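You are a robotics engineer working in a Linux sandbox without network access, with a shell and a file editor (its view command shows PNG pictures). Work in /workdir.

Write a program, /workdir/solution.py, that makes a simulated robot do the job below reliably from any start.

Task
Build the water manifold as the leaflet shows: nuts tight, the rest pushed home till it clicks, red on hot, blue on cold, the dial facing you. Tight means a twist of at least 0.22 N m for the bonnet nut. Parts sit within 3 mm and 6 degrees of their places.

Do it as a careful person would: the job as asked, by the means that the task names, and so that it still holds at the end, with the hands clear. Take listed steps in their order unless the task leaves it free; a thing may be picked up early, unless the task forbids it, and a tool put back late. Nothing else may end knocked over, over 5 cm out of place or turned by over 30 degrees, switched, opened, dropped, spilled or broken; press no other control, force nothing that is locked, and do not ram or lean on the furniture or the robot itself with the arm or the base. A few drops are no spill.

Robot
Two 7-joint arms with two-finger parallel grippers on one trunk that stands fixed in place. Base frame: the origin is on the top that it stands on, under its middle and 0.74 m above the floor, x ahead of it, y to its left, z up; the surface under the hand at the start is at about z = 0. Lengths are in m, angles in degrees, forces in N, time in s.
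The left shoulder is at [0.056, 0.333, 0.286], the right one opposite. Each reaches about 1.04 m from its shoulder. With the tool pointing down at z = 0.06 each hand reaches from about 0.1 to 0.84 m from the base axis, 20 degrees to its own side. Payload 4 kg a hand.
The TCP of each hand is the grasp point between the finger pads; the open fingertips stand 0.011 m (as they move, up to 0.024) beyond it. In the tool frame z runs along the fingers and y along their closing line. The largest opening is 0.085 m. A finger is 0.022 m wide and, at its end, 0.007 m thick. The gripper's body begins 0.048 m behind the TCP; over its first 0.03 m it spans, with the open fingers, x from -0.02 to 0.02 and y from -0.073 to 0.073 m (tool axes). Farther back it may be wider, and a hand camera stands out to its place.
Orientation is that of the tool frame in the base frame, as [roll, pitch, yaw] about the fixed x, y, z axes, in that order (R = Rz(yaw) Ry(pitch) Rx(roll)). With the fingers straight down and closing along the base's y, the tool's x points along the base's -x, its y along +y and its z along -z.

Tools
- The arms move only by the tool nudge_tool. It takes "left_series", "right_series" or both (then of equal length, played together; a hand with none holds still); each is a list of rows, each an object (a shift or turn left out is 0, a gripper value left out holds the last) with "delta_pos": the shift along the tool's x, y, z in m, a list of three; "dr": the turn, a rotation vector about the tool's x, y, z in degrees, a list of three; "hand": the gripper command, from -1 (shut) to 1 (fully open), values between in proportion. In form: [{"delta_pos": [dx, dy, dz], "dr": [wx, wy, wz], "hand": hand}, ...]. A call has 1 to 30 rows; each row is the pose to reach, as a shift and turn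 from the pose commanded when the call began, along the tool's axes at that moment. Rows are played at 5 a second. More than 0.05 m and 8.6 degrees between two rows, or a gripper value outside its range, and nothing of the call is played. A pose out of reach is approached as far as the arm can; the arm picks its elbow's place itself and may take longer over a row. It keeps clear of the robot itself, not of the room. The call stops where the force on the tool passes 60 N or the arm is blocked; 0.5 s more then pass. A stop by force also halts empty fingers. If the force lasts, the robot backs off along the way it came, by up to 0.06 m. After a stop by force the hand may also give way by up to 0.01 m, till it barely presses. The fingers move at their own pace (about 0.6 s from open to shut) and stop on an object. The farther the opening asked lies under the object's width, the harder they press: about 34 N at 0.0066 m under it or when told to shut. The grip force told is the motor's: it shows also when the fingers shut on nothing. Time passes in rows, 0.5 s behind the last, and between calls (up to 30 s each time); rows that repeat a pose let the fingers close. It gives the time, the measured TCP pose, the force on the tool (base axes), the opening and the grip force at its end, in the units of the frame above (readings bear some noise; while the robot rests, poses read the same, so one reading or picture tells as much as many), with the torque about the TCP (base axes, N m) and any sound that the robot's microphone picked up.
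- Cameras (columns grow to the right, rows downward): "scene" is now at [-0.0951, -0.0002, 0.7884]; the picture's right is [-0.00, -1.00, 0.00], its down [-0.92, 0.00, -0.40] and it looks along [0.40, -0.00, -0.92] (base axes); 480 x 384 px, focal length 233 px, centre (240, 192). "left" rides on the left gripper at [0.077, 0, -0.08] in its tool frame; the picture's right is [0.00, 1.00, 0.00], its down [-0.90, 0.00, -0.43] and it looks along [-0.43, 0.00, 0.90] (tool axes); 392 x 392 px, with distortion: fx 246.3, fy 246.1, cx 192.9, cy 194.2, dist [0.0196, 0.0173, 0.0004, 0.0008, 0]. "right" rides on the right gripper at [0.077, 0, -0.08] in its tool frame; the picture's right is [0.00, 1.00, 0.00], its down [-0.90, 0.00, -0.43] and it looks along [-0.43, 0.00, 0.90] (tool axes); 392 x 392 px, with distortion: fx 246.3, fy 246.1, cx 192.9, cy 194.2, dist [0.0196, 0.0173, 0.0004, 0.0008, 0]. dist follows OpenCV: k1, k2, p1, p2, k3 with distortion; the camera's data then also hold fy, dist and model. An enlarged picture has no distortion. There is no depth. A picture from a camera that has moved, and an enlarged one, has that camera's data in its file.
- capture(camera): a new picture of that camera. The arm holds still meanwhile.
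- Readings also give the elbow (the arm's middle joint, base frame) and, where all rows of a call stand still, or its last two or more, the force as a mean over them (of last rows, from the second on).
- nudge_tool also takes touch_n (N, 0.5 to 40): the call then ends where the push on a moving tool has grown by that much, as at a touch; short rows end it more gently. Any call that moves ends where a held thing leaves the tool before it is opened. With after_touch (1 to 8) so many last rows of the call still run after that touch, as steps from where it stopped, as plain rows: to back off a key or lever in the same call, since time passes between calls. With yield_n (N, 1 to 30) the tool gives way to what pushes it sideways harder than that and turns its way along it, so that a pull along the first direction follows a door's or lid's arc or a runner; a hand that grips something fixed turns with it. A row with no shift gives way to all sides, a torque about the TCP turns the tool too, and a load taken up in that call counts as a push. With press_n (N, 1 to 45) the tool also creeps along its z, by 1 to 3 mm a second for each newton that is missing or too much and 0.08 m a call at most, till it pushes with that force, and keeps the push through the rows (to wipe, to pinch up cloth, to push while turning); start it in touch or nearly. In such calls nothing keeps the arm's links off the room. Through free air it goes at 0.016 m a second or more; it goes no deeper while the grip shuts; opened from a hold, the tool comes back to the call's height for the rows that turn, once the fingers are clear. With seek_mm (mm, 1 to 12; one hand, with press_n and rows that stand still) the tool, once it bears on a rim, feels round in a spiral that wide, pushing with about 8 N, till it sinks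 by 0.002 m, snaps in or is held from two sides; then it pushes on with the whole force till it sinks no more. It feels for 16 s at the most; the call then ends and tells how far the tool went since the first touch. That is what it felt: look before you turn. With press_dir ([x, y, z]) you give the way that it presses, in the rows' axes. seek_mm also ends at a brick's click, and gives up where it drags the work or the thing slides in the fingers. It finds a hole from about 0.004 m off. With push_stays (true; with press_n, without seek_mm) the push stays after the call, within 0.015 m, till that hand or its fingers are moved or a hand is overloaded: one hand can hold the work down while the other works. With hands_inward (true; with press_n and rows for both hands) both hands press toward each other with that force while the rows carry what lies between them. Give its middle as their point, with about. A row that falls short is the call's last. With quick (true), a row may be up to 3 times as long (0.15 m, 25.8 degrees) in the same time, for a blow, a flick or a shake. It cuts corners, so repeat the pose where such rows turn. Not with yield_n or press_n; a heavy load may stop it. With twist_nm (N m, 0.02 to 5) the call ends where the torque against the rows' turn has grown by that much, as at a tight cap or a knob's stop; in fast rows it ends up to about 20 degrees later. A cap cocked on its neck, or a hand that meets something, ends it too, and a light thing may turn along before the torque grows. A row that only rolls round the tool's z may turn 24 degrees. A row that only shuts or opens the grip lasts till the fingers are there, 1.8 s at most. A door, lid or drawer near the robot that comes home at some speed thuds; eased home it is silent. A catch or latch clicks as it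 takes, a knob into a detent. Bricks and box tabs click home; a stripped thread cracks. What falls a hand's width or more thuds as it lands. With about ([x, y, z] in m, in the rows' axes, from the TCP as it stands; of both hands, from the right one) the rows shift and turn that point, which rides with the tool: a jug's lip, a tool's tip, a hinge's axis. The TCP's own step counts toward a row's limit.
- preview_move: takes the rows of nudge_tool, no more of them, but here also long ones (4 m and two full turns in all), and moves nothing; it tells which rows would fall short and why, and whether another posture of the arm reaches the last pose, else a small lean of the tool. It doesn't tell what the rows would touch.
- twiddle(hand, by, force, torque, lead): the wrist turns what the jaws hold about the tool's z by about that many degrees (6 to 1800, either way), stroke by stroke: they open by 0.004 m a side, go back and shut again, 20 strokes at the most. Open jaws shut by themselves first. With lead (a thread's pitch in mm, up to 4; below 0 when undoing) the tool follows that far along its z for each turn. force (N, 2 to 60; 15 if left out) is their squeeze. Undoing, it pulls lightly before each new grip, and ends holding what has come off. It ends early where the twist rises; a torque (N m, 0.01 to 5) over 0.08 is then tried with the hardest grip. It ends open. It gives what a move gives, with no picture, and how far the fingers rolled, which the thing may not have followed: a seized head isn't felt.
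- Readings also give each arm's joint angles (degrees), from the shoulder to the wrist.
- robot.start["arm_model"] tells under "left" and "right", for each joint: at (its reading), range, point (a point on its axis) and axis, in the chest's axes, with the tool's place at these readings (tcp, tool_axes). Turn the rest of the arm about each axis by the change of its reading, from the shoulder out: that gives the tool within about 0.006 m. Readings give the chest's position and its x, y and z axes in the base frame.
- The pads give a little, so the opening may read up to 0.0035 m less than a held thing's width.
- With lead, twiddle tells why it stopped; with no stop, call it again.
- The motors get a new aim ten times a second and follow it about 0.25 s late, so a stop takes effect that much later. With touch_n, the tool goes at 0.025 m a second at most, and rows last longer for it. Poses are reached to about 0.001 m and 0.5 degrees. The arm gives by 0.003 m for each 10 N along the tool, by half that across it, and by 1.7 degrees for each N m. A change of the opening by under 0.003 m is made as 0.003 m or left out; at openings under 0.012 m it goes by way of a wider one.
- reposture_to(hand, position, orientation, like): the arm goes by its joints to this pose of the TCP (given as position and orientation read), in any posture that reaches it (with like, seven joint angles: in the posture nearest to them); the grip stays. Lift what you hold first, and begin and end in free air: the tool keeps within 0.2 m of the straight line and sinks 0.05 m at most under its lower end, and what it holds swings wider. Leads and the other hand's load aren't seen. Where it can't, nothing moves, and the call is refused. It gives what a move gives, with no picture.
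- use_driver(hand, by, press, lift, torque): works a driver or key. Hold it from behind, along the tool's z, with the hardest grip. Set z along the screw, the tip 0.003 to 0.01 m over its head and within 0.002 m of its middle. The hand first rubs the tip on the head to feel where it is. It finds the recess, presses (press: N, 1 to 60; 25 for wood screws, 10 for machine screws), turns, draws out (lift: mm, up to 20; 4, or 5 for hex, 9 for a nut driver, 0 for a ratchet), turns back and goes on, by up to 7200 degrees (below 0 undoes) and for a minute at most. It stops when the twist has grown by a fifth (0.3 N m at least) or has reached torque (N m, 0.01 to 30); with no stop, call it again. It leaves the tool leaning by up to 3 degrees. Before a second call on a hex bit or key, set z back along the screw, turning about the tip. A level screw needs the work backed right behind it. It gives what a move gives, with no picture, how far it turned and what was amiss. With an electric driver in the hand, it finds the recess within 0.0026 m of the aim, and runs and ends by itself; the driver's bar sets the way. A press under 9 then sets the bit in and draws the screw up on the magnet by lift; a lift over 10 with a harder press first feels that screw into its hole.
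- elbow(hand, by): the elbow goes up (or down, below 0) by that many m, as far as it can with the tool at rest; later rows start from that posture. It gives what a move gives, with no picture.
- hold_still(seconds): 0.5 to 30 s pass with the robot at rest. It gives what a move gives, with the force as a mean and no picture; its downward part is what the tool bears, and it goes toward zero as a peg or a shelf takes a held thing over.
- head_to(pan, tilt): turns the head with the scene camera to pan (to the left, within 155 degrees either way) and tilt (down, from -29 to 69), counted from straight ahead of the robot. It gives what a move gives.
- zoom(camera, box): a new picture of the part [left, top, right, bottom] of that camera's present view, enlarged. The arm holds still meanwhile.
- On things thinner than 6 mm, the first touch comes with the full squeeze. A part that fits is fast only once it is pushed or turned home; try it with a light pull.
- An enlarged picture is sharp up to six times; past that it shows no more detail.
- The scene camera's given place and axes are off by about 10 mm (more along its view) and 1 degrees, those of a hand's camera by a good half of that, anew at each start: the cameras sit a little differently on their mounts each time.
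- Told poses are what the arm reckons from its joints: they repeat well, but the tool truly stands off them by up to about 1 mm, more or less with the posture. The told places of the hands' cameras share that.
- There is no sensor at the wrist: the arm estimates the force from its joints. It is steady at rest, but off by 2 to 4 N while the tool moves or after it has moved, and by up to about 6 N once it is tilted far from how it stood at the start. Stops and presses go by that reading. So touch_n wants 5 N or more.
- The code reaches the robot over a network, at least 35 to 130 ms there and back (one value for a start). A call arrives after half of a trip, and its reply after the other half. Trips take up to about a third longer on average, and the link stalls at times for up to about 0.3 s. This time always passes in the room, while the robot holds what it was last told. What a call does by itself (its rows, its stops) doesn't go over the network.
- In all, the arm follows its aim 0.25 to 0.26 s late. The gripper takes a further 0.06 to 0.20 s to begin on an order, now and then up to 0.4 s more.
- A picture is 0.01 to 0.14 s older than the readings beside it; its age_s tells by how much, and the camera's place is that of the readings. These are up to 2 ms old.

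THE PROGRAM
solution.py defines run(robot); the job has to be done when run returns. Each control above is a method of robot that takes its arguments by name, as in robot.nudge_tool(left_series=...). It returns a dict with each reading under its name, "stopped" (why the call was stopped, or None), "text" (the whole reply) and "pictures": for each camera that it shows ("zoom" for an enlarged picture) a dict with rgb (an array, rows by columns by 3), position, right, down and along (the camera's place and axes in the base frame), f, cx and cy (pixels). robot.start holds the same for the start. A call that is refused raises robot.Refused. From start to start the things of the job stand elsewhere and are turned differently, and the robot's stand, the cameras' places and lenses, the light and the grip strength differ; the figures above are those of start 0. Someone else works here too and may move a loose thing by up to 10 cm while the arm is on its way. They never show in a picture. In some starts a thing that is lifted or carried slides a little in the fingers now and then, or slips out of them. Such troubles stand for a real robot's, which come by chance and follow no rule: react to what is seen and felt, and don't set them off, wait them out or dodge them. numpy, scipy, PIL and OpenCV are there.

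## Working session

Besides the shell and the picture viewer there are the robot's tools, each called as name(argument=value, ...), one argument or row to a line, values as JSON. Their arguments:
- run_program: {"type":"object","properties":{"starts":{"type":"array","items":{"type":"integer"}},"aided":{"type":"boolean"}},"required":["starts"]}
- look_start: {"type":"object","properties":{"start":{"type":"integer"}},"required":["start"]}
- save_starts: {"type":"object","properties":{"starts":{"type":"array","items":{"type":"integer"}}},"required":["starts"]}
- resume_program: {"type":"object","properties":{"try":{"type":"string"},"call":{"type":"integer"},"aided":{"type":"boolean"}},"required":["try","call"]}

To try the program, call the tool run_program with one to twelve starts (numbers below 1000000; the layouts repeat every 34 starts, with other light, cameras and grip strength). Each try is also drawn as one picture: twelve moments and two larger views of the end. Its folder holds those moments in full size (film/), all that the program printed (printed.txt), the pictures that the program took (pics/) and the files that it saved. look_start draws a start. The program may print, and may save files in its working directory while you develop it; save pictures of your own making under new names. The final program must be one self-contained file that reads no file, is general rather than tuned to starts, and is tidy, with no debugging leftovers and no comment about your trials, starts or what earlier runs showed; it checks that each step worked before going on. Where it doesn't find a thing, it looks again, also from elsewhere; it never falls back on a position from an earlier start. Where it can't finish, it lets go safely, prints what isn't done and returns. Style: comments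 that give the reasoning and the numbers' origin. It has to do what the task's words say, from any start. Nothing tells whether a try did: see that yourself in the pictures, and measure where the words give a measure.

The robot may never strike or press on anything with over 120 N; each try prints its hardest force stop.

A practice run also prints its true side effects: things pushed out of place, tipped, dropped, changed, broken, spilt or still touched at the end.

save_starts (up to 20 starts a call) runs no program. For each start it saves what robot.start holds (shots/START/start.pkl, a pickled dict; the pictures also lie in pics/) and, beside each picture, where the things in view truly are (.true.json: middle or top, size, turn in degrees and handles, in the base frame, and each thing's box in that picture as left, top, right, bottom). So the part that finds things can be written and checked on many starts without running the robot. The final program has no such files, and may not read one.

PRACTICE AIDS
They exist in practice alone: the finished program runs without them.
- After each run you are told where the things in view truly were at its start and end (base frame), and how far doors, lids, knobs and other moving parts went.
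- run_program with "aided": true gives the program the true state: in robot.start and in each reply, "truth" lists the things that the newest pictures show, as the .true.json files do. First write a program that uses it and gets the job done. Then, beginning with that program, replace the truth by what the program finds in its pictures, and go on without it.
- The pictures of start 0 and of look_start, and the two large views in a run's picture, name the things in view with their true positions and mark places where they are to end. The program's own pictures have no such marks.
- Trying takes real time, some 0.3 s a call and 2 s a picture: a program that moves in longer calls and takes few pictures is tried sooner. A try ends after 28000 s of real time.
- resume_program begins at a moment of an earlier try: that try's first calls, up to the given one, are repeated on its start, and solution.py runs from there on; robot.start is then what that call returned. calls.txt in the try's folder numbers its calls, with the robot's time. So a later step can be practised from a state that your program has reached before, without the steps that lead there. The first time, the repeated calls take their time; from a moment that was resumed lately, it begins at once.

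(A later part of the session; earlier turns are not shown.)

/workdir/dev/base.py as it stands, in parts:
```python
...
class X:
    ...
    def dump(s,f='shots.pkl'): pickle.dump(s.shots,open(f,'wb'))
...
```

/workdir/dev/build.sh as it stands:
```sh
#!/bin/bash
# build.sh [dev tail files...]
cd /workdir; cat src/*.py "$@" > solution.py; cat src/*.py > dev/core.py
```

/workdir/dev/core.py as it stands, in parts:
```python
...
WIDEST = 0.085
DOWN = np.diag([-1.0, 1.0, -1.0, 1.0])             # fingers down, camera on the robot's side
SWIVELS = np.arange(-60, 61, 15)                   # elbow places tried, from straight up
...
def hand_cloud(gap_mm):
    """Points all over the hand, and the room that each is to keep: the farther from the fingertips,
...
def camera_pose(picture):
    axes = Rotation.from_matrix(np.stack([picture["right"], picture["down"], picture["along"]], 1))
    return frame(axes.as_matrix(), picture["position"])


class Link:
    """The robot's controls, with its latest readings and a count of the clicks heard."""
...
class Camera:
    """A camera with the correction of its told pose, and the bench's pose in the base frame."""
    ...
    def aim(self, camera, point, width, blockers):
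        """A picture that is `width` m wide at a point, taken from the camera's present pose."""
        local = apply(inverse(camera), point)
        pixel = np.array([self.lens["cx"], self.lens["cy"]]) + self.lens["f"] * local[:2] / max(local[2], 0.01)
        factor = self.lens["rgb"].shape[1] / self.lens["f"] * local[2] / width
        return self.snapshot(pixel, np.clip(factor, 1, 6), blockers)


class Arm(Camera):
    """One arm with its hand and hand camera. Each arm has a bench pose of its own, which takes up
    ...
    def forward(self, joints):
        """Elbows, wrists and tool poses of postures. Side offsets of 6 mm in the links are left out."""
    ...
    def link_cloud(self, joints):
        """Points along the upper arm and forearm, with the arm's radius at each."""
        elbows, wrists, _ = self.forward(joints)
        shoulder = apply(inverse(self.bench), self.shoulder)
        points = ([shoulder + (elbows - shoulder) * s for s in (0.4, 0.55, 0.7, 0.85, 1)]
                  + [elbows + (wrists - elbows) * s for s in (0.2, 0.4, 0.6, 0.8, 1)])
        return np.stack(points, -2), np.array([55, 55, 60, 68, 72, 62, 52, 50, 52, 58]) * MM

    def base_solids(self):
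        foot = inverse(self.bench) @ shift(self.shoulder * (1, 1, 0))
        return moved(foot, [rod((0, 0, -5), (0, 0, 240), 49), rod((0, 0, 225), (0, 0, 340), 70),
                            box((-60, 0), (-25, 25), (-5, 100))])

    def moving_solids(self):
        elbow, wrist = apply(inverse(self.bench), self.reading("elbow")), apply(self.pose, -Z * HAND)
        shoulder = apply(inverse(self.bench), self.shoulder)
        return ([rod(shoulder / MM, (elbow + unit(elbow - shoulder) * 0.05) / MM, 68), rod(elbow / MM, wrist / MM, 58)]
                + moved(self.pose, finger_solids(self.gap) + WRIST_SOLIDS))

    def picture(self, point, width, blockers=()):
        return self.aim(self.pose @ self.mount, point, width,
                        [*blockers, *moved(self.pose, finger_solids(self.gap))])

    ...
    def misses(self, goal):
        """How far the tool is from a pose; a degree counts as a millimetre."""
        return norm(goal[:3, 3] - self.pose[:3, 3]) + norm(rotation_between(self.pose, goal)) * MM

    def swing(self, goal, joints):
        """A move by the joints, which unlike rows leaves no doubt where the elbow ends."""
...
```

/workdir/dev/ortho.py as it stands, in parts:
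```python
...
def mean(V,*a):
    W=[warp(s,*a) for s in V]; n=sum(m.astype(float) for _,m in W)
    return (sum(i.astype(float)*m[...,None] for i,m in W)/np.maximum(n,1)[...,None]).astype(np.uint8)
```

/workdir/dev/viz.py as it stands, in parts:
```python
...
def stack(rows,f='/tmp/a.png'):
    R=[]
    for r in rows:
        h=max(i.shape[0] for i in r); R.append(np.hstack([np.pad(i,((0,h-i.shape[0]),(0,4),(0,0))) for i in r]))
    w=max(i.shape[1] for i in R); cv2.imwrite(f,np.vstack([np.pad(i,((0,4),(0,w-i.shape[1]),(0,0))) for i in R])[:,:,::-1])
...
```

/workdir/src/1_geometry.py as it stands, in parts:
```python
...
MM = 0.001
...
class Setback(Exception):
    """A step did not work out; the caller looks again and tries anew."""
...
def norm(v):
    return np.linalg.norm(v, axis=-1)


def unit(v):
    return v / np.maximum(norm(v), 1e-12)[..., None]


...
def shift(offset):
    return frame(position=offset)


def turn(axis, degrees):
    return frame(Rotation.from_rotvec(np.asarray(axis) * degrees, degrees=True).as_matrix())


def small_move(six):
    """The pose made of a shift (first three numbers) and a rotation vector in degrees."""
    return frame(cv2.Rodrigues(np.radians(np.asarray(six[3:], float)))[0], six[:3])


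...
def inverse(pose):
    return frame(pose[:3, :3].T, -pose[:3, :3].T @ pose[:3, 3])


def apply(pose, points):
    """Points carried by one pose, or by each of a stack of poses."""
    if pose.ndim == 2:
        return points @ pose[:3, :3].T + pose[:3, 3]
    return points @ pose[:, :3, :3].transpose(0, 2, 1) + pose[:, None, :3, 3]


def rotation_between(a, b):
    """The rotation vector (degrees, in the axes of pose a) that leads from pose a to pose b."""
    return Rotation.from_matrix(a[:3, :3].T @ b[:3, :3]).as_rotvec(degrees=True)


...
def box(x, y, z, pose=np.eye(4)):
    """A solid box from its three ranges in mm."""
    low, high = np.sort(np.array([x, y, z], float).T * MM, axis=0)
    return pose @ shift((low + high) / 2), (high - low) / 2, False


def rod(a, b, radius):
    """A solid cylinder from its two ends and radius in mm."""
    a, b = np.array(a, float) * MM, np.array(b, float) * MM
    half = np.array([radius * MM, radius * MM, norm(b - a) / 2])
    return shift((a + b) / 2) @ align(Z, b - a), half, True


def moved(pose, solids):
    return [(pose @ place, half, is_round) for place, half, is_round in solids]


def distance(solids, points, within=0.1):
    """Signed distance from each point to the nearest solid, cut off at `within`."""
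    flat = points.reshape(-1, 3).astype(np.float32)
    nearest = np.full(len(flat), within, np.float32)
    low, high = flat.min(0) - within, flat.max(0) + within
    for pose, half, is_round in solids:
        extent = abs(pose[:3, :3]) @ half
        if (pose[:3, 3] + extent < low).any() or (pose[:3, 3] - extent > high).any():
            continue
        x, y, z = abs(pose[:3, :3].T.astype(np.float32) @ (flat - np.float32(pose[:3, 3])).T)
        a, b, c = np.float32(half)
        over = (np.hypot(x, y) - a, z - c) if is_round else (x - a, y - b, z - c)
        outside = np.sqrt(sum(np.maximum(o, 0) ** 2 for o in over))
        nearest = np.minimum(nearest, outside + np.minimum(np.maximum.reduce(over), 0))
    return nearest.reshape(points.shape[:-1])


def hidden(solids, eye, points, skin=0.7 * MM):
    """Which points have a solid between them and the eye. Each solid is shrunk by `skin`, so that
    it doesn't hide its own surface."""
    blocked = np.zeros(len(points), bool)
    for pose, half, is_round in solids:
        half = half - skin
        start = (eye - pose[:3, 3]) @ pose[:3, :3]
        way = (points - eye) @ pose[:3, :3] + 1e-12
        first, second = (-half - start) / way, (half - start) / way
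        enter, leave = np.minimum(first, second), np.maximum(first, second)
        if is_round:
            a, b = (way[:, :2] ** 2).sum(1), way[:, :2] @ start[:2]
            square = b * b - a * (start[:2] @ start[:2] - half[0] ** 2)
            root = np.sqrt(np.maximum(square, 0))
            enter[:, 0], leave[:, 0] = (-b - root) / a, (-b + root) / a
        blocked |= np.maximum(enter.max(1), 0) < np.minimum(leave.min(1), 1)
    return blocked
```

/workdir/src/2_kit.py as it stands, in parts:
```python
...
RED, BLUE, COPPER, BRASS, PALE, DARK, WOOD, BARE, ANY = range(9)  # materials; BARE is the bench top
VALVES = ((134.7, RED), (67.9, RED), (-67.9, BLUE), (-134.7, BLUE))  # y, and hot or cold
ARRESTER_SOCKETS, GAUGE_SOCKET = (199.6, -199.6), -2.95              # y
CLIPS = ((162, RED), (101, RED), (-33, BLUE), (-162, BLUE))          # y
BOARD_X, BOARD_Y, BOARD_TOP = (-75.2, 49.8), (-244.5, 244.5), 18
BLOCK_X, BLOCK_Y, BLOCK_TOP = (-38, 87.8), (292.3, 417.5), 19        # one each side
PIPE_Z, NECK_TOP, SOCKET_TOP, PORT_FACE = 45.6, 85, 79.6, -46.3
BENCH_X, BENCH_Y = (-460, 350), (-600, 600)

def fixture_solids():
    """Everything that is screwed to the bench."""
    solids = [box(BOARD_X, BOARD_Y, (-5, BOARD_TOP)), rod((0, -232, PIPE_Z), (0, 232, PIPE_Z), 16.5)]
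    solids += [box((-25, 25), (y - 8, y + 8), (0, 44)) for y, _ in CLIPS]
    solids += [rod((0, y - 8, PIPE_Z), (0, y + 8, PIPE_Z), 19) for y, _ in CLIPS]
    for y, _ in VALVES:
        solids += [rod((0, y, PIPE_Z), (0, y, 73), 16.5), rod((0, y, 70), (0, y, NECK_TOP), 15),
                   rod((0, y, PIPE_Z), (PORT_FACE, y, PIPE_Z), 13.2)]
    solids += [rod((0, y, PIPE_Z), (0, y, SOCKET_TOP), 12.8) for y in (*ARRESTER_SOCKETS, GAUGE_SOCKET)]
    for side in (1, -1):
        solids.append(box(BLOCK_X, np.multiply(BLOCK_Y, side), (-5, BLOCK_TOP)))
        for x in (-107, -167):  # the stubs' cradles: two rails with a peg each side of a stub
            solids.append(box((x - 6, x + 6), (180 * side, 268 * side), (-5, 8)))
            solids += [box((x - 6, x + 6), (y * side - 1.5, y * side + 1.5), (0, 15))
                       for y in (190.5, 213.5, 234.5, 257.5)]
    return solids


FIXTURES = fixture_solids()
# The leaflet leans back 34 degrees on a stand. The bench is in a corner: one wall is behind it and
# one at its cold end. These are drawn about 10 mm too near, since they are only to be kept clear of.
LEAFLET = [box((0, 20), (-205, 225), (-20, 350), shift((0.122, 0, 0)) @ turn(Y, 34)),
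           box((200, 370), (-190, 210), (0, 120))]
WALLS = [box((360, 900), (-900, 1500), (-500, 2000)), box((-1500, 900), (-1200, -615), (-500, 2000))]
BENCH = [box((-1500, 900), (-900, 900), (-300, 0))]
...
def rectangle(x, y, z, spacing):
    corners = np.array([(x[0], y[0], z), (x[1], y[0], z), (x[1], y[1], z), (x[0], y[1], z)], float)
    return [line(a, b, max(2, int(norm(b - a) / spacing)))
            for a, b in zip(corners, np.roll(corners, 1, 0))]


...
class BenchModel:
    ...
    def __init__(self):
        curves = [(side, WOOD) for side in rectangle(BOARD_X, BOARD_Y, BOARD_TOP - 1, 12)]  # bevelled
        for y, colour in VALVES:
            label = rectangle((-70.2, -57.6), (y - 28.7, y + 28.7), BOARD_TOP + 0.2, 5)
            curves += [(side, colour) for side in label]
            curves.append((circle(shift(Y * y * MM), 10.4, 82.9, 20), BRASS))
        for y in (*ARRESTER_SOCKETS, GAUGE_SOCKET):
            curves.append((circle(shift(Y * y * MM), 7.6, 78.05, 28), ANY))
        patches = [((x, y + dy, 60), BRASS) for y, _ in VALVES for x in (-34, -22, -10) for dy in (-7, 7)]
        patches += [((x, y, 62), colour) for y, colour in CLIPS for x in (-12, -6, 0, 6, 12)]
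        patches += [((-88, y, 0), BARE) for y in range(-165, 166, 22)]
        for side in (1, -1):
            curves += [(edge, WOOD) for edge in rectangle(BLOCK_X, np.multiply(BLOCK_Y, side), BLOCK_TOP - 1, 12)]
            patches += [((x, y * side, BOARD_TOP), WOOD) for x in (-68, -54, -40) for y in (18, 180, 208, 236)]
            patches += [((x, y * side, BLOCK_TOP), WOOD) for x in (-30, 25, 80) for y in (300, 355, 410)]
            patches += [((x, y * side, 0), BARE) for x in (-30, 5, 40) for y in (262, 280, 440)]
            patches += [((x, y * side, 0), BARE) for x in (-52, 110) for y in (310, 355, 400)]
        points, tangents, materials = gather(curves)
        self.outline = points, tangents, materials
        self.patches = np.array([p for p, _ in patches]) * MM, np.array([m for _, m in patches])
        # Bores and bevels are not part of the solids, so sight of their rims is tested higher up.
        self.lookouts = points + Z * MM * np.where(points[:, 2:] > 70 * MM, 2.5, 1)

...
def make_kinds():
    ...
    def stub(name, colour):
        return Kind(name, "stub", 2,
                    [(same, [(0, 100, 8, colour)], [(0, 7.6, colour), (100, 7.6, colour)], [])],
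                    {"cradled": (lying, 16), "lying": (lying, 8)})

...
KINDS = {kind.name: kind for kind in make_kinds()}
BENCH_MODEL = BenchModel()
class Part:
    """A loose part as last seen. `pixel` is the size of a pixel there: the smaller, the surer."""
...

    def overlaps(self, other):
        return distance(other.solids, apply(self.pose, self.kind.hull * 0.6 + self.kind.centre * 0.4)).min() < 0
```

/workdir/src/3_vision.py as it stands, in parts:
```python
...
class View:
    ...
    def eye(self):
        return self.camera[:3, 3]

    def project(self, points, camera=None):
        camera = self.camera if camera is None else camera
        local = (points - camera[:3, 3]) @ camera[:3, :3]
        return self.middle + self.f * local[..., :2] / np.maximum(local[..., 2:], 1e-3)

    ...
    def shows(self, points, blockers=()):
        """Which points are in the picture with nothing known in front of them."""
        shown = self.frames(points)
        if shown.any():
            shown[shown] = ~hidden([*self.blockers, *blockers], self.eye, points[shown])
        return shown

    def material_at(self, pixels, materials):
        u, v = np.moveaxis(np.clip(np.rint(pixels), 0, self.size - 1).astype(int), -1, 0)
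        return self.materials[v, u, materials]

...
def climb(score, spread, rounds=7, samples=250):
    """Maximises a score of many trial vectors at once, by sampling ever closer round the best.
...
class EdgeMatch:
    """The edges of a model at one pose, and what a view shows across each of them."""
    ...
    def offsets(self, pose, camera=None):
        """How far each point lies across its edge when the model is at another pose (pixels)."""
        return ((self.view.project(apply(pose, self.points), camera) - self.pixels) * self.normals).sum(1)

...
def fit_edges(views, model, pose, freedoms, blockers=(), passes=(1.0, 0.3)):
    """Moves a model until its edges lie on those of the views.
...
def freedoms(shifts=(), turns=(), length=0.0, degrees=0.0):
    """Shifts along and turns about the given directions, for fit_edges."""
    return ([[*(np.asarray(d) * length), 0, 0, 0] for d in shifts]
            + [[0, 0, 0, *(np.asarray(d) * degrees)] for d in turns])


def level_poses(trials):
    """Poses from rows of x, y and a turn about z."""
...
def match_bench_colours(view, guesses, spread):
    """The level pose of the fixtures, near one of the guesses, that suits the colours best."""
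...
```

```bash
cd /workdir; python3 - <<'E'
s=open('src/1_geometry.py').read()
a=s.index("def distance("); b=s.index("def hidden(")
s=s[:a]+'''def distance(solids, points, within=0.06):
    """Signed distance from each point to the nearest solid, cut off at `within`."""
    flat = np.float32(points).reshape(-1, 3)
    order = np.argsort(flat[:, 2])  # most solids are low, so most points can be passed over
    flat = np.ascontiguousarray(flat[order].T)
    nearest = np.full(len(order), within, np.float32)
    for pose, half, is_round in solids:
        centre, extent = np.float32(pose[:3, 3]), np.float32(abs(pose[:3, :3]) @ half + within)
        x, y, _ = flat[:, :np.searchsorted(flat[2], centre[2] + extent[2])]
        near = np.flatnonzero((abs(x - centre[0]) < extent[0]) & (abs(y - centre[1]) < extent[1]))
        if len(near):
            x, y, z = abs(np.float32(pose[:3, :3].T) @ (flat[:, near] - centre[:, None]))
            a, b, c = np.float32(half)
            over = (np.hypot(x, y) - a, z - c) if is_round else (x - a, y - b, z - c)
            outside = np.sqrt(sum(np.maximum(o, 0) ** 2 for o in over))
            nearest[near] = np.minimum(nearest[near], outside + np.minimum(np.maximum.reduce(over), 0))
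    result = np.empty_like(nearest)
    result[order] = nearest
    return result.reshape(points.shape[:-1])


'''+s[b:]
open('src/1_geometry.py','w').write(s)

s=open('src/2_kit.py').read()
a=s.index("def fixture_solids():"); b=s.index("# The leaflet leans")
s=s[:a]+'''def manifold_solids():
    solids = [rod((0, -232, PIPE_Z), (0, 232, PIPE_Z), 16.5)]
    for y, _ in CLIPS:
        solids += [box((-25, 25), (y - 8, y + 8), (0, 44)), rod((0, y - 8, PIPE_Z), (0, y + 8, PIPE_Z), 19)]
    for y, _ in VALVES:
        solids += [rod((0, y, PIPE_Z), (0, y, 73), 16.5), rod((0, y, 70), (0, y, NECK_TOP), 15),
                   rod((0, y, PIPE_Z), (PORT_FACE, y, PIPE_Z), 13.2)]
    return solids + [rod((0, y, PIPE_Z), (0, y, SOCKET_TOP), 12.8) for y in (*ARRESTER_SOCKETS, GAUGE_SOCKET)]


def woodwork_solids():
    solids = [box(BOARD_X, BOARD_Y, (-5, BOARD_TOP))]
    for side in (1, -1):
        solids.append(box(BLOCK_X, np.multiply(BLOCK_Y, side), (-5, BLOCK_TOP)))
        for x in (CRADLE_X[0] + 6, CRADLE_X[1] - 6):  # two rails with a peg each side of a stub
            solids.append(box((x - 6, x + 6), np.multiply(CRADLE_Y, side), (-5, CRADLE_TOP)))
            solids += [box((x - 6, x + 6), (y * side - 1.5, y * side + 1.5), (0, 15))
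                       for y in (190.5, 213.5, 234.5, 257.5)]
    return solids


def support(point):
    """The height of what a part at this place rests on."""
    x, y = point[0] / MM, abs(point[1]) / MM
    for (x0, x1), (y0, y1), top in ((BOARD_X, BOARD_Y, BOARD_TOP), (BLOCK_X, BLOCK_Y, BLOCK_TOP),
                                    (CRADLE_X, CRADLE_Y, CRADLE_TOP)):
        if x0 < x < x1 and y0 < y < y1:
            return top * MM
    return 0.0


MANIFOLD = manifold_solids()
FIXTURES = MANIFOLD + woodwork_solids()
LABELS = [box(LABEL_X, (y - LABEL_Y, y + LABEL_Y), (BOARD_TOP - 1, BOARD_TOP + 1)) for y, _ in VALVES]
'''+s[b:]
s=s.replace("PIPE_Z, NECK_TOP,","CRADLE_X, CRADLE_Y, CRADLE_TOP = (-173, -101), (180, 268), 8         # one each side\nLABEL_X, LABEL_Y = (-70.2, -57.6), 28.7                              # y: each way from its valve\nPIPE_Z, NECK_TOP,")
s=s.replace("rectangle((-70.2, -57.6), (y - 28.7, y + 28.7), BOARD_TOP + 0.2, 5)","rectangle(LABEL_X, (y - LABEL_Y, y + LABEL_Y), BOARD_TOP + 0.2, 5)")
s=s.replace('{"cradled": (lying, 16), "lying": (lying, 8)}','{"lying": (lying, 8)}')
s=s.replace("BLOCK_X, BLOCK_Y, BLOCK_TOP = (-38, 87.8), (292.3, 417.5), 19  ","BLOCK_X, BLOCK_Y, BLOCK_TOP = (-38, 87.8), (292.3, 417.5), 19  ")
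open('src/2_kit.py','w').write(s)
E
cat > src/3b_finder.py <<'E'
# ------------------------------------------------------------------------------------------------
# Finding loose parts: a patch of colour or a ring suggests one, and its model then has to fit.
# ------------------------------------------------------------------------------------------------

# Larger parts come first, so that the gauge's brass neck is not taken for a cartridge.
TELLTALES = ((COPPER, ("hammer arrester", "pressure gauge")), (RED, ("red pipe stub", "red valve wheel")),
             (BLUE, ("blue pipe stub", "blue valve wheel")), (BRASS, ("valve cartridge",)))
LEAST_SCORE = 0.6


def colour_score(view, kind, poses, shown=True):
    """For each pose, how well the picture has the part's materials where they belong (0 to 1)."""
    points, normals, materials = kind.skin
    placed = apply(poses, points)
    facing = (normals @ poses[:, :3, :3].transpose(0, 2, 1) * unit(view.eye - placed)).sum(-1)
    weight = np.maximum(facing - 0.25, 0) * shown
    value = weight * view.material_at(view.project(placed), materials)
    groups = materials == np.setdiff1d(materials, ANY)[:, None]
    weight, value = weight @ groups.T, value @ groups.T
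    worth = np.minimum(weight, 3)  # each material counts alike, unless hardly any of it shows
    return (value / np.maximum(weight, 1e-6) * worth).sum(1) / np.maximum(worth.sum(1), 1e-6)


def judge(view, kind, pose, ways, blockers):
    """Fits a part in the given ways. Returns its pose, a score from colours and edges, and how
    much of it shows."""
    pose, edges, share_seen = fit_edges([view], kind, pose, ways, blockers)
    shown = view.shows(apply(pose, kind.skin[0]), [*blockers, *moved(pose, kind.solids)])
    return pose, math.sqrt(edges * colour_score(view, kind, pose[None], shown)[0]), share_seen


def settle(view, kind, rest, pose, doubt, blockers):
    """The resting part that fits best within `doubt` m of a pose, or None if too little shows."""
    upright = abs(pose[2, 2]) > 0.9
    ways = freedoms((X, Y), () if upright else (Z,), doubt, doubt / MM * 1.5)
    pose, score, share_seen = judge(view, kind, pose, ways, blockers)
    part = Part(kind, pose, rest, score, view.pixel_size(apply(pose, kind.centre)))
    return part if share_seen > 0.4 else None


def on_support(view, pixel, height):
    """The point that a pixel shows, if it is this high over whatever is there to rest on."""
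    ray = view.ray(pixel)
    for level in (BLOCK_TOP, BOARD_TOP, CRADLE_TOP, 0):
        point = view.eye + ray * (level * MM + height - view.eye[2]) / min(ray[2], -1e-3)
        if support(point) >= level * MM:
            return point, level * MM


def guess_from_colour(view, kind, rest, material, pixel):
    """The best resting pose in which a pixel shows that material of the part, and its score."""
    resting = kind.rests[rest]
    spots = apply(resting, kind.skin[0][kind.skin[2] == material])
    point, level = on_support(view, pixel, spots[:, 2].mean())
    resting = shift(Z * level) @ resting
    upright = abs(resting[2, 2]) > 0.9
    yaws = np.array([0] if upright else np.arange(0, 360, 12))
    trials = np.array([(*(point[:2] - x * np.array([math.cos(a), math.sin(a)])), math.degrees(a))
                       for a in np.radians(yaws) for x in np.linspace(spots[:, 0].min(), spots[:, 0].max(), 9)])

    def score(rows):
        return colour_score(view, kind, level_poses(rows) @ resting)

    best = trials[score(trials).argmax()]
    best = best + climb(lambda t, _: score(best + t), np.array([0.006, 0.006, 8]), rounds=3, samples=50)
    return level_poses(best[None])[0] @ resting, score(best[None])[0]


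def ring_spots(view):
    """Pixels that may show the middle of a nut. The picture is redrawn as seen from straight above
    at the height of a nut's top, one pixel a millimetre, and searched for its two rims."""
    corners = np.array([on_support(view, c * view.size, 0.015)[0] for c in ((0, 0), (0, 1), (1, 0), (1, 1))]) / MM
    low = np.maximum(corners.min(0)[:2], (BENCH_X[0], BENCH_Y[0]))
    high = np.minimum(corners.max(0)[:2], (BENCH_X[1], BENCH_Y[1]))
    if (high - low).min() < 45:
        return []
    plane = np.stack(np.meshgrid(np.arange(low[0], high[0]), np.arange(low[1], high[1]), [15]), -1)[:, :, 0] * MM
    pixels = np.float32(view.project(plane))
    light = cv2.GaussianBlur(cv2.remap(view.colours[..., 0], pixels, None, cv2.INTER_LINEAR,
                                       borderMode=cv2.BORDER_REPLICATE), (0, 0), 0.8)
    down, across = np.gradient(light)
    slope = (across + 1j * down) ** 2  # squared, so that light on dark and dark on light count alike
    slope /= abs(slope) + 0.04 ** 2
    spot = np.add.outer(1j * np.arange(-22, 23), np.arange(-22, 23))
    response = 0
    for radius in (7.5, 18.3):
        ring = np.exp(-(abs(spot) - radius) ** 2 / 2 + 2j * np.angle(spot))
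        ring /= 2 * abs(ring).sum()
        response += cv2.filter2D(slope.real, -1, ring.real) + cv2.filter2D(slope.imag, -1, ring.imag)
    peaks = (response > 0.25) & (response == cv2.dilate(response, np.ones((21, 21))))
    return pixels[peaks][np.argsort(-response[peaks])]


def find_parts(view, known, fitted):
    """The loose parts in a view that are not among the known ones."""
    found = []

    def unexplained(pixels, solids):
        rays = np.column_stack([(pixels - view.middle) / view.f, np.ones(len(pixels))]) @ view.camera[:3, :3].T
        ground = view.eye + rays * (-view.eye[2] / np.minimum(rays[:, 2:], -1e-3))
        on_bench = (abs(ground[:, :2] / MM - np.mean([BENCH_X, BENCH_Y], 1)) < np.ptp([BENCH_X, BENCH_Y], 1) / 2).all(1)
        return pixels[on_bench & ~hidden(solids, view.eye, ground, skin=-2.5 * MM)]

    def accept(guesses):
        others = [solid for part in known + found + fitted for solid in part.solids] + FIXTURES
        parts = [settle(view, kind, rest, pose, 3 * MM, others) for kind, rest, pose in guesses]
        parts = [p for p in parts if p and p.score > LEAST_SCORE and not p.overlaps(others)]
        found.extend(sorted(parts, key=lambda p: -p.score)[:1])
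        return bool(parts)

    def explained():
        return [*view.blockers, *MANIFOLD, *LABELS, *LEAFLET, *(s for p in known + found + fitted for s in p.solids)]

    pixel_size = view.pixel_size(on_support(view, view.size / 2, 0)[0])
    stride = max(1, int(2 * MM / pixel_size))
    for material, names in TELLTALES:
        soft = cv2.GaussianBlur(view.materials[..., material], (0, 0), max(0.6, 2 * MM / pixel_size))[::stride, ::stride]
        pixels = np.argwhere(soft > 0.3)[np.argsort(-soft[soft > 0.3], kind="stable"), ::-1] * float(stride)
        pixels = unexplained(pixels, explained())
        for _ in range(25):
            if not len(pixels):
                break
            guesses = [(KINDS[name], rest, *guess_from_colour(view, KINDS[name], rest, material, pixels[0]))
                       for name in names for rest in KINDS[name].rests]
            if accept([guess[:3] for guess in guesses if guess[3] > 0.45]):
                pixels = unexplained(pixels, found[-1].solids)
                pixels = pixels[1:]
            else:
                pixels = pixels[norm(pixels - pixels[0]) > 18 * MM / pixel_size]
    nut = KINDS["bonnet nut"]
    for pixel in ring_spots(view)[:20]:
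        if len(unexplained(pixel[None], explained())):
            point, level = on_support(view, pixel, 0.015)
            accept([(nut, rest, shift((*point[:2], level)) @ resting) for rest, resting in nut.rests.items()])
    return found


E
python3 - <<'E'
s=open('/workdir/src/2_kit.py').read()
a=s.index("    def overlaps(self, other):")
s=s[:a]+'''    def overlaps(self, solids):
        """Whether the part would have to lie well inside one of these solids."""
        return distance(solids, apply(self.pose, self.kind.hull)).min() < -4 * MM


'''
open('/workdir/src/2_kit.py','w').write(s)
E
cat > src/5_room.py <<'E'
# ------------------------------------------------------------------------------------------------
# The room: what is known to be where, and how an arm gets about in it.
# ------------------------------------------------------------------------------------------------

PARKED = np.array([0, -12, 0, 35, 0, 35, 0])  # nearly upright: out of the head camera's view
NO_LOAD = np.zeros((0, 3))
TRAVEL_ROOM = 0.015


class Room:
    def __init__(self, robot):
        self.link = Link(robot)
        self.head = Camera(self.link, "scene")
        self.arms = [Arm(self.link, side) for side in ("left", "right")]
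        self.loose, self.fitted = [], []

    def other(self, arm):
        return self.arms[arm is self.arms[0]]

    def mast(self):
        """The head's mast: a foot, a bar that pans with the head, and a pole that leans back."""
        panned = inverse(self.arms[0].bench) @ turn(Z, self.link.readings["head pan, tilt"][0])
        return moved(panned, [rod((0, 0, -5), (0, 0, 90), 52), box((-60, 95), (-28, 28), (70, 120)),
                              rod((25, 0, 110), (-100, 0, 790), 30), rod((-100, 0, 740), (-100, 0, 860), 80)])

    def robot_solids(self, but=None):
        """The robot, but for the moving links of one arm."""
        return self.mast() + [solid for arm in self.arms
                              for solid in arm.base_solids() + ([] if arm is but else arm.moving_solids())]

    def part_solids(self, but=None):
        return [solid for part in self.loose + self.fitted if part is not but for solid in part.solids]

    def obstacles(self, arm, but=None):
        """All that a hand must keep off. An idle arm counts as parked, since it is parked first."""
        idle = self.other(arm)
        return (FIXTURES + LEAFLET + WALLS + self.part_solids(but) + self.mast() + arm.base_solids()
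                + idle.base_solids() + self.parked_solids(idle))

    def parked_solids(self, arm):
        elbow = arm.forward(PARKED)[0]
        return [rod(apply(inverse(arm.bench), arm.shoulder) / MM, elbow / MM + Z * 50, 68)]

    def hand_room(self, tools, gap, solids, load=NO_LOAD):
        """For each tool pose, how much more room than it needs the hand has, with what it holds."""
        points, needed = hand_cloud(round(gap / MM))
        points, needed = np.vstack([points, load]), np.append(needed, np.zeros(len(load)))
        placed = apply(tools, points)
        return (np.minimum(distance(solids, placed, 0.035), placed[..., 2]) - needed).min(-1)

    def arm_room(self, arm, joints):
        """For each posture, how far the links are from the room and the hand is from the upper arm."""
        idle = self.other(arm)
        points, radii = arm.link_cloud(joints)
        solids = LEAFLET + WALLS + BENCH + self.mast() + idle.base_solids() + self.parked_solids(idle)
        hand = apply(arm.forward(joints)[2].reshape(-1, 4, 4), np.array([(0, 0, 0), (0.07, 0, -0.1), (0, 0, -0.15)]))
        own = norm(hand.reshape(*joints.shape[:-1], 3, 1, 3) - points[..., None, :5, :]).min((-1, -2)) - 0.125
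        return np.minimum((distance(solids, points, 0.13) - radii).min(-1), own)

    def best_postures(self, arm, *stages):
        """For stacks of tool poses that are passed one after the other by short straight moves:
        the best joints for the first of them, and a cost (infinite where it can't be done)."""
        cost, first = abs(SWIVELS) / 120, None
        for tools in stages:
            joints, margins = arm.postures(tools)
            first = joints if first is None else first
            room = self.arm_room(arm, joints)
            cost = cost + (np.maximum(20 - margins, 0) / 10 + np.maximum(0.04 - room, 0) * 50
                           + np.maximum(20 - joints[..., 5], 0) / 10) / len(stages)  # a straight wrist is singular
            cost[(margins < 4) | (room < 0.008) | (abs(joints - first).max(-1) > 75)] = np.inf
        best = np.arange(len(cost)), cost.argmin(1)
        return first[best], cost[best]

    def stretch(self, arm, a, b):
        """Joints and tool poses at small steps of a move by the joints between two (pose, joints)."""
        shares = np.linspace(0, 1, 3 + int(abs((b[1] - a[1]) * (1, 1, 0.6, 1, 0.6, 0.6, 0.25)).max() / 1.5))[:, None]
        joints = a[1] + shares * (b[1] - a[1])
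        tools = arm.forward(joints)[2]
        tools[:, :3, 3] += (1 - shares) * (a[0] - tools[0])[:3, 3] + shares * (b[0] - tools[-1])[:3, 3]
        return joints, tools

    def routes(self, arm, start, end):
        """Lists of waypoints to try. The lowest come first, so that a part that slips falls little."""
        def raised(pose, joints, level):
            if pose[2, 3] > level - 0.005:
                return []
            pose = shift(Z * (level - pose[2, 3])) @ pose
            options, margins = arm.postures(pose[None])
            change = np.where(margins[0] > 3, abs(options[0] - joints).max(1), np.inf)
            return [(pose, options[0, change.argmin()])] if change.min() < 70 else []

        lower = min(start[0][2, 3], end[0][2, 3])
        for rise in (0, 0.03, 0.06, 0.09, 0.13, 0.18, 0.25):
            yield [start, *raised(*start, lower + rise), *raised(*end, lower + rise), end]
        chance = np.random.default_rng(0)
        for k in range(80):
            level = lower + chance.choice((0, 0.05, 0.1, 0.2))
            first, last = [start, *raised(*start, level)], [*raised(*end, level), end]
            via = (first[-1][1] + last[0][1]) / 2 + chance.normal(0, 10 + k / 2, 7) - (0, 10, 0, 10, 0, 0, 0)
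            via = np.clip(via, arm.low + 15, arm.high - 15)
            yield [*first, (arm.forward(via)[2], via), *last]

    def travel(self, arm, goal, joints, load=NO_LOAD):
        """Takes the tool to a pose in free air, by a route that is checked against the room."""
        if arm.misses(goal) < 0.002 and abs(arm.joints - joints).max() < 30:
            return
        solids = self.obstacles(arm)
        for route in self.routes(arm, (arm.pose, arm.joints), (goal, joints)):
            stretches = [self.stretch(arm, a, b) for a, b in zip(route, route[1:])]
            postures, tools = map(np.concatenate, zip(*stretches))
            room = np.minimum(self.hand_room(tools, arm.gap, solids, load), self.arm_room(arm, postures))
            # The two ends are given: near them the room need only be as good as it is there.
            wanted = np.min([room[end] - 0.002 + 0.1 * norm(tools[:, :3, 3] - tools[end, :3, 3]) for end in (0, -1)], 0)
            if (room >= np.minimum(wanted, TRAVEL_ROOM)).all():
                break
        else:
            raise Setback(f"no free route for the {arm.name} arm")
        for (postures, tools), (last, _) in zip(stretches, route[1:]):
            tools[-1] = last
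            # In hops of at most 60 degrees, which leave the robot no cause to go another way.
            hops = math.ceil(max(abs(postures[-1] - postures[0])[:6].max() / 60, 1))
            for k in np.linspace(0, len(tools) - 1, hops + 1).astype(int)[1:]:
                arm.swing(tools[k], postures[k])
        if arm.misses(goal) > 0.008:
            raise Setback(f"the {arm.name} arm did not get where it was sent")

    def park(self, arm):
        if arm.pose[2, 3] < 1.0:
            joints = PARKED + (0, 0, 0, 0, 0, 0, 90 * np.sign(arm.joints[6]))
            self.travel(arm, arm.forward(joints)[2], joints)

    def go(self, arm, goal, joints, load=NO_LOAD):
        self.park(self.other(arm))
        self.travel(arm, goal, joints, load)

    def viewpoints(self, arm, point, reach, angles):
        """Tool poses, from (yaw, tilt) pairs, that have a point mid-picture at a given distance,
        with their joints and costs."""
        behind = shift(-apply(arm.mount, Z * reach))
        tools = np.array([shift(point) @ turn(Z, yaw) @ turn(Y, tilt) @ DOWN @ behind for yaw, tilt in angles])
        joints, cost = self.best_postures(arm, tools)
        cost[self.hand_room(tools, WIDEST, self.obstacles(arm)) < 0.02] = np.inf
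        return tools, joints, cost


E
cat > src/6_sight.py <<'E'
# ------------------------------------------------------------------------------------------------
# Sight: calibrating the cameras on the manifold, and keeping track of the loose parts.
# ------------------------------------------------------------------------------------------------

def levelled(pose):
    return shift((*pose[:2, 3], 0)) @ turn(Z, math.degrees(math.atan2(pose[1, 0], pose[0, 0])))


class Sight:
    def __init__(self, room):
        self.room = room

    def head_picture(self, point, width):
        head = self.room.head
        # The mast's top holds the camera, so it is no blocker.
        blockers = [s for s in self.room.robot_solids() if distance([s], self.head_pose[:3, 3]) > 0.01]
        return head.aim(self.head_pose, point, width, blockers)

    def hand_picture(self, arm, point, width):
        return arm.picture(point, width, self.room.robot_solids(but=arm))

    def find_bench(self):
        """Finds the manifold with the head camera, turning the head if it doesn't show."""
        room, head = self.room, self.room.head
        guesses = np.array(list(itertools.product(np.arange(0.1, 0.7, 0.014), np.arange(-0.4, 0.4, 0.014),
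                                                  np.arange(-90, 91, 5))))
        for head_angles in (None, (0, 60), (30, 60), (-30, 60)):
            if head_angles:
                room.link.call("head_to", pan=head_angles[0], tilt=head_angles[1])
            head.bench = np.eye(4)
            whole = head.snapshot(np.zeros(2), 1, [])
            score, bench = match_bench_colours(whole, guesses, (0.014, 0.014, 4))
            if score > 0.55:  # the manifold scores 0.7 or more, anything else under 0.45
                for camera in (head, *room.arms):
                    camera.bench = bench
                self.head_told = whole.told
                return
        raise Setback("the manifold is not to be seen")

    @property
    def head_pose(self):
        return inverse(self.room.head.bench) @ self.head_told

    def calibrate_head(self):
        """Fits the bench in the head camera's own terms, which takes up that camera's error."""
        view = self.head_picture(np.zeros(3), 1.0)
        pose, quality, _ = fit_edges([view], BENCH_MODEL, np.eye(4), freedoms((X, Y, Z), (X, Y, Z), 0.008, 0.8))
        if quality > 0.5:
            self.room.head.bench = self.room.head.bench @ pose
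        return quality

    def calibrate_hand(self, arm):
        """Views the manifold from several sides. Its pose and the error of the camera's mount are
        what makes the views agree: the mount's error turns with the hand, and the bench does not."""
        room, side, matches = self.room, 1 if arm.name == "left" else -1, []
        wishes = [(0.08, 0, 0), (-0.08, 0, -25), (0, 70, 0), (0.08, 170, 15), (0.1, -90, 0), (0, 45, -20), (0.05, -45, 15)]
        for y, yaw, tilt in wishes:
            if len(matches) == 5:
                break
            point = np.array([-0.02, y * side, 0.04])
            angles = np.array(list(itertools.product(range(-45, 46, 15), (-20, -10, 0, 10, 20))))
            tools, joints, cost = room.viewpoints(arm, point, 0.27, angles + (yaw * side, tilt))
            cost += abs(angles).sum(1) / 30
            if np.isinf(cost.min()):
                continue
            try:
                room.go(arm, tools[cost.argmin()], joints[cost.argmin()])
            except Setback as setback:
                print(f"A view of the manifold is left out: {setback}.")
                continue
            view = self.hand_picture(arm, point, 0.36)
            _, rough = match_bench_colours(view, np.zeros((1, 3)), (0.015, 0.015, 1.5))
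            pose, quality, _ = max((fit_edges([view], BENCH_MODEL, guess, freedoms((X, Y, Z), (X, Y, Z), 0.007, 0.7),
                                              passes=(1, 0.5, 0.2)) for guess in (np.eye(4), rough)), key=lambda fit: fit[1])
            if quality > 0.6:
                matches.append((EdgeMatch(view, BENCH_MODEL, pose, ()), pose))
                if len(matches) == 1:
                    arm.bench = levelled(arm.bench @ pose)
        if len(matches) < 3:
            raise Setback(f"the {arm.name} camera could not be calibrated on the manifold")
        seen = [match.nearest(2) for match, _ in matches]
        # Doubts: the bench is level and at z = 0 but for the arm's error of 1 mm; a mount is off
        # by about 6 mm and 0.6 degrees.
        doubts = np.array([0.02, 0.02, 0.001, 0.1, 0.1, 2, 0.006, 0.006, 0.006, 0.6, 0.6, 0.6])

        def misfit(amounts):
            bench, correction = arm.bench @ small_move((amounts * doubts)[:6]), small_move((amounts * doubts)[6:])
            return np.concatenate([amounts] + [
                (match.offsets(np.eye(4), inverse(bench) @ match.view.told @ correction) - offset) * weight
                for (match, _), (offset, weight) in zip(matches, seen)])

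        amounts = least_squares(misfit, np.zeros(12)).x
        result = least_squares(misfit, amounts, loss="soft_l1", f_scale=0.7)
        amounts = result.x * doubts
        arm.bench, arm.correction = arm.bench @ small_move(amounts[:6]), small_move(amounts[6:])
        for match, _ in matches:
            match.view.camera = inverse(arm.bench) @ match.view.told @ arm.correction
        return [match.view for match, _ in matches], np.median(abs(result.fun))


E
cat > dev/collect.py <<'E'

import pickle, time
np.set_printoptions(precision=4,suppress=True,linewidth=200)
def run(robot):
    t0=time.time()
    room=Room(robot); sight=Sight(room); truth={}; store=[]
    call=room.link.call
    def logged(control,**kw):
        c=room.link.readings['clock']; r=call(control,**kw)
        for t in r.get('truth') or []: truth[(t['name'],tuple(np.round(t['centre'],2)))]=t
        if control=='reposture_to': print('  swing',kw['hand'],np.round(kw['like']),np.round(np.array(r[kw['hand']+'_joint angles'])-kw['like']),round(r['clock']-c,1),r['stopped'])
        if control=='zoom': logged.pic=r['pictures']['zoom']
        return r
    room.link.call=logged
    snap=Camera.snapshot
    def snapshot(self,*a):
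        v=snap(self,*a); store.append((self,logged.pic,v.blockers,snapshot.tag)); return v
    snapshot.tag='cal'
    Camera.snapshot=snapshot
    sight.find_bench(); print(room.head.bench[:3,3])
    for a in room.arms: room.park(a)
    print('head',sight.calibrate_head(),room.head.bench[:3,3])
    for a in room.arms:
        a.bench=levelled(room.head.bench)
        v,res=sight.calibrate_hand(a)
        print(a.name,len(v),round(res,2),a.bench[:3,3],rotation_between(np.eye(4),a.bench),a.correction[:3,3]*1000,rotation_between(np.eye(4),a.correction))
    for a in room.arms: room.park(a)
    snapshot.tag='survey'
    for x in (-0.21,0.12):
        for y in (-0.37,0,0.37): sight.head_picture(np.array([x,y,0]),0.52)
    snapshot.tag='close'
    rng=np.random.default_rng(int(room.head.lens['f']*10))
    T=[t for t in truth.values()]; rng.shuffle(T)
    T.sort(key=lambda t:('gauge' not in t['name'])+0.5*('arrester' not in t['name'])*(rng.random()<0.8))
    for a,ts in zip(room.arms,(T[0:10:2],T[1:10:2])):
        for t in ts:
            p=apply(inverse(a.bench),np.array(t['centre']))
            tools,joints,cost=room.viewpoints(a,p,0.21,list(itertools.product(range(0,360,30),(-30,0,30))))
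            cost+=rng.random(len(cost))*1.5
            if np.isinf(cost.min()): continue
            try: room.go(a,tools[cost.argmin()],joints[cost.argmin()])
            except Setback as e: print(e); continue
            sight.hand_picture(a,p,0.24)
    out=[dict(cam=c.name,pic=p,camera=inverse(c.bench)@camera_pose(p)@c.correction,cast=c.cast,blockers=b,tag=g) for c,p,b,g in store[2:]]
    pickle.dump(dict(views=out,truth=list(truth.values()),bench=[a.bench for a in room.arms],head=room.head.bench,start={k:v for k,v in robot.start.items()}),open('data.pkl','wb'))
    print('real',time.time()-t0,len(truth))
E
dev/build.sh dev/collect.py; python3 -c "import solution"
```

```text
(no output)
```

run_program(
  starts=[0],
  aided=true,
)

```text
start 0: the program ran to its end; ended at 139 s after 72 calls; force stops 0; side effects: none; picture: runs/016_start0/film.png
truly, at the start (base frame, m): valve cartridge middle [0.256, 0.127, 0.026], turned -137.0 degrees; valve cartridge middle [0.224, 0.18, 0.026], turned -85.0 degrees; valve cartridge middle [0.221, -0.384, 0.026], turned -142.0 degrees; valve cartridge middle [0.443, 0.058, 0.026], turned -55.0 degrees; bonnet nut middle [0.141, 0.294, 0.008], turned 175.0 degrees; red pipe stub middle [0.238, -0.157, 0.016], turned -90.0 degrees; bonnet nut middle [0.316, 0.431, 0.008], turned -137.0 degrees; red valve wheel middle [0.488, -0.412, 0.01], turned 21.0 degrees; red pipe stub middle [0.238, 0.249, 0.016], turned -90.0 degrees; bonnet nut middle [0.297, -0.294, 0.008], turned 116.0 degrees; blue valve wheel middle [0.476, 0.497, 0.01], turned -123.0 degrees; blue pipe stub middle [0.238, -0.201, 0.016], turned -90.0 degrees; bonnet nut middle [0.072, -0.241, 0.008], turned -100.0 degrees;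 blue valve wheel middle [0.284, -0.447, 0.01], turned -48.0 degrees; blue pipe stub middle [0.238, 0.293, 0.016], turned -90.0 degrees; hammer arrester middle [0.233, 0.429, 0.013], turned -47.0 degrees
truly, at the end (base frame, m): valve cartridge middle [0.256, 0.127, 0.026], turned -137.0 degrees; valve cartridge middle [0.224, 0.18, 0.026], turned -85.0 degrees; valve cartridge middle [0.221, -0.384, 0.026], turned -142.0 degrees; valve cartridge middle [0.443, 0.058, 0.026], turned -55.0 degrees; bonnet nut middle [0.141, 0.294, 0.008], turned 175.0 degrees; red pipe stub middle [0.238, -0.157, 0.016], turned -90.0 degrees; bonnet nut middle [0.316, 0.431, 0.008], turned -137.0 degrees; red pipe stub middle [0.238, 0.249, 0.016], turned -90.0 degrees; bonnet nut middle [0.297, -0.294, 0.008], turned 116.0 degrees; blue valve wheel middle [0.476, 0.497, 0.01], turned -123.0 degrees; blue pipe stub middle [0.238, -0.201, 0.016], turned -90.0 degrees; bonnet nut middle [0.072, -0.241, 0.008], turned -100.0 degrees; blue valve wheel middle [0.284, -0.447, 0.01], turned -48.0 degrees; blue pipe stub middle [0.238, 0.293, 0.016], turned -90.0 degrees; hammer arrester middle [0.233, 0.429, 0.013], turned -47.0 degrees; hammer arrester middle [0.462, -0.172, 0.013], turned 16.0 degrees
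-0.0527] [ 6.2193  2.6987 -0.2193] [-0.0545 -0.1987 -0.0478]
  swing right [  20.    2.    0.   73.   -0.   46. -109.] [ 6.  0.  7. -0. -1.  1.  1.] 2.9 None
  swing right [  0. -12.   0.  35.   0.  35. -90.] [ 0.  0.  1. -0. -1.  0.  1.] 2.4 None
  swing left [-15.  12.   0.  72.  -1.  50. -45.] [ 0. -0.  1.  0. -0. -0.  1.] 3.7 None
  swing left [-29.  35.  -0. 110.  -1.  65.  -1.] [-0. -0. -0.  0.  0. -0.  0.] 3.0 None
  swing left [ 29.  27.  -0. 131.   0.  52.   0.] [-1. -0. -1.  0.  1. -0. -1.] 3.5 None
  swing left [ 14.  32.   0. 113. -24.  60. -28.] [-0. -0.  0.  0.  0. -0.  0.] 2.4 None
  swing left [ -4.  31.   0. 119. -15.  59. -15.] [-0. -0.  0.  0. -0. -0.  1.] 1.6 None
  swing left [ -4.  27.   0. 118. -15.  64. -17.] [ 0. -0.  1.  0.  0.  0.  0.] 1.2 None
  swing left [ 28.  34.  -0. 101.   6.  67.  15.] [-0. -0. -0.  0.  0. -0. -0.] 2.3 None
  swing left [60. 42. -0. 85. 27. 71. 47.] [-1.  0. -1. -0.  1.  1. -0.] 2.4 None
  swing left [60. 44. -0. 86. 28. 68. 45.] [ 0.  0.  0. -0. -0.  0.  0.] 0.9 None
  swing left [  0. -12.   0.  35.   0.  35.  90.] [ 2.  0.  1. -1.  1.  0. -0.] 5.8 None
  swing right [ 28.  21.   0.  48. -17.  52.   9.] [-1. -0. -3.  1.  2. -1. -1.] 5.7 None
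  swing right [ 56.  55.   0.  62. -32.  69. 107.] [-1. -0. -1.  0.  1. -1. -0.] 5.7 None
  swing right [ 57.  49.  -0.  56. -31.  78. 101.] [-1.  0. -2. -0.  1. -0. -1.] 1.4 None
  swing right [ 23.  37.  -0.  75. -15.  70.  55.] [-0. -0. -0.  0.  0. -0.  0.] 3.0 None
  swing right [-10.  24.  -0.  94.   0.  61.  10.] [ 0.  0.  1. -0. -0.  0.  1.] 3.1 None
  swing right [-10.  32.   0. 102.   0.  47.  10.] [ 0.  0.  1. -0. -0.  0.  1.] 1.5 None
  swing right [-14.  39.  -0. 103.   8.  68.   9.] [-0. -0.  0. -0. -0. -0.  1.] 1.9 None
  swing right [-14.  27.  -0.  94.   7.  88.  12.] [ 0. -0.  0.  0.  0. -0.  0.] 2.0 None
  swing right [ 25.  43.  -0.  63. -11.  87. -40.] [-1.  0. -1. -0.  1.  0. -1.] 3.4 None
  swing right [ 66.  60.  -0.  31. -30.  86. -95.] [-0.  0. -2. -1.  2.  0. -0.] 3.5 None
  swing right [ 66.  64.  -0.  45. -32.  71. -85.] [-0.  0. -0. -1.  0.  0.  0.] 1.6 None
  swing right [ 66.  62.  -0.  40. -31.  78. -89.] [-0. -0. -0.  0.  0. -0.  0.] 1.2 None
  swing right [ 38.  42.  -0.  79. -10.  72. -38.] [-0.  0.  0. -0. -0.  0.  0.] 3.4 None
  swing right [ 10.  23.   0. 119.  11.  67.  13.] [-0. -0.  0.  0.  0. -0.  0.] 3.3 None
  swing right [ 10.  29.  -0. 122.  12.  58.  11.] [ 0. -0.  0.  0.  0. -0. -0.] 1.2 None
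real 53.21435189247131 17
```

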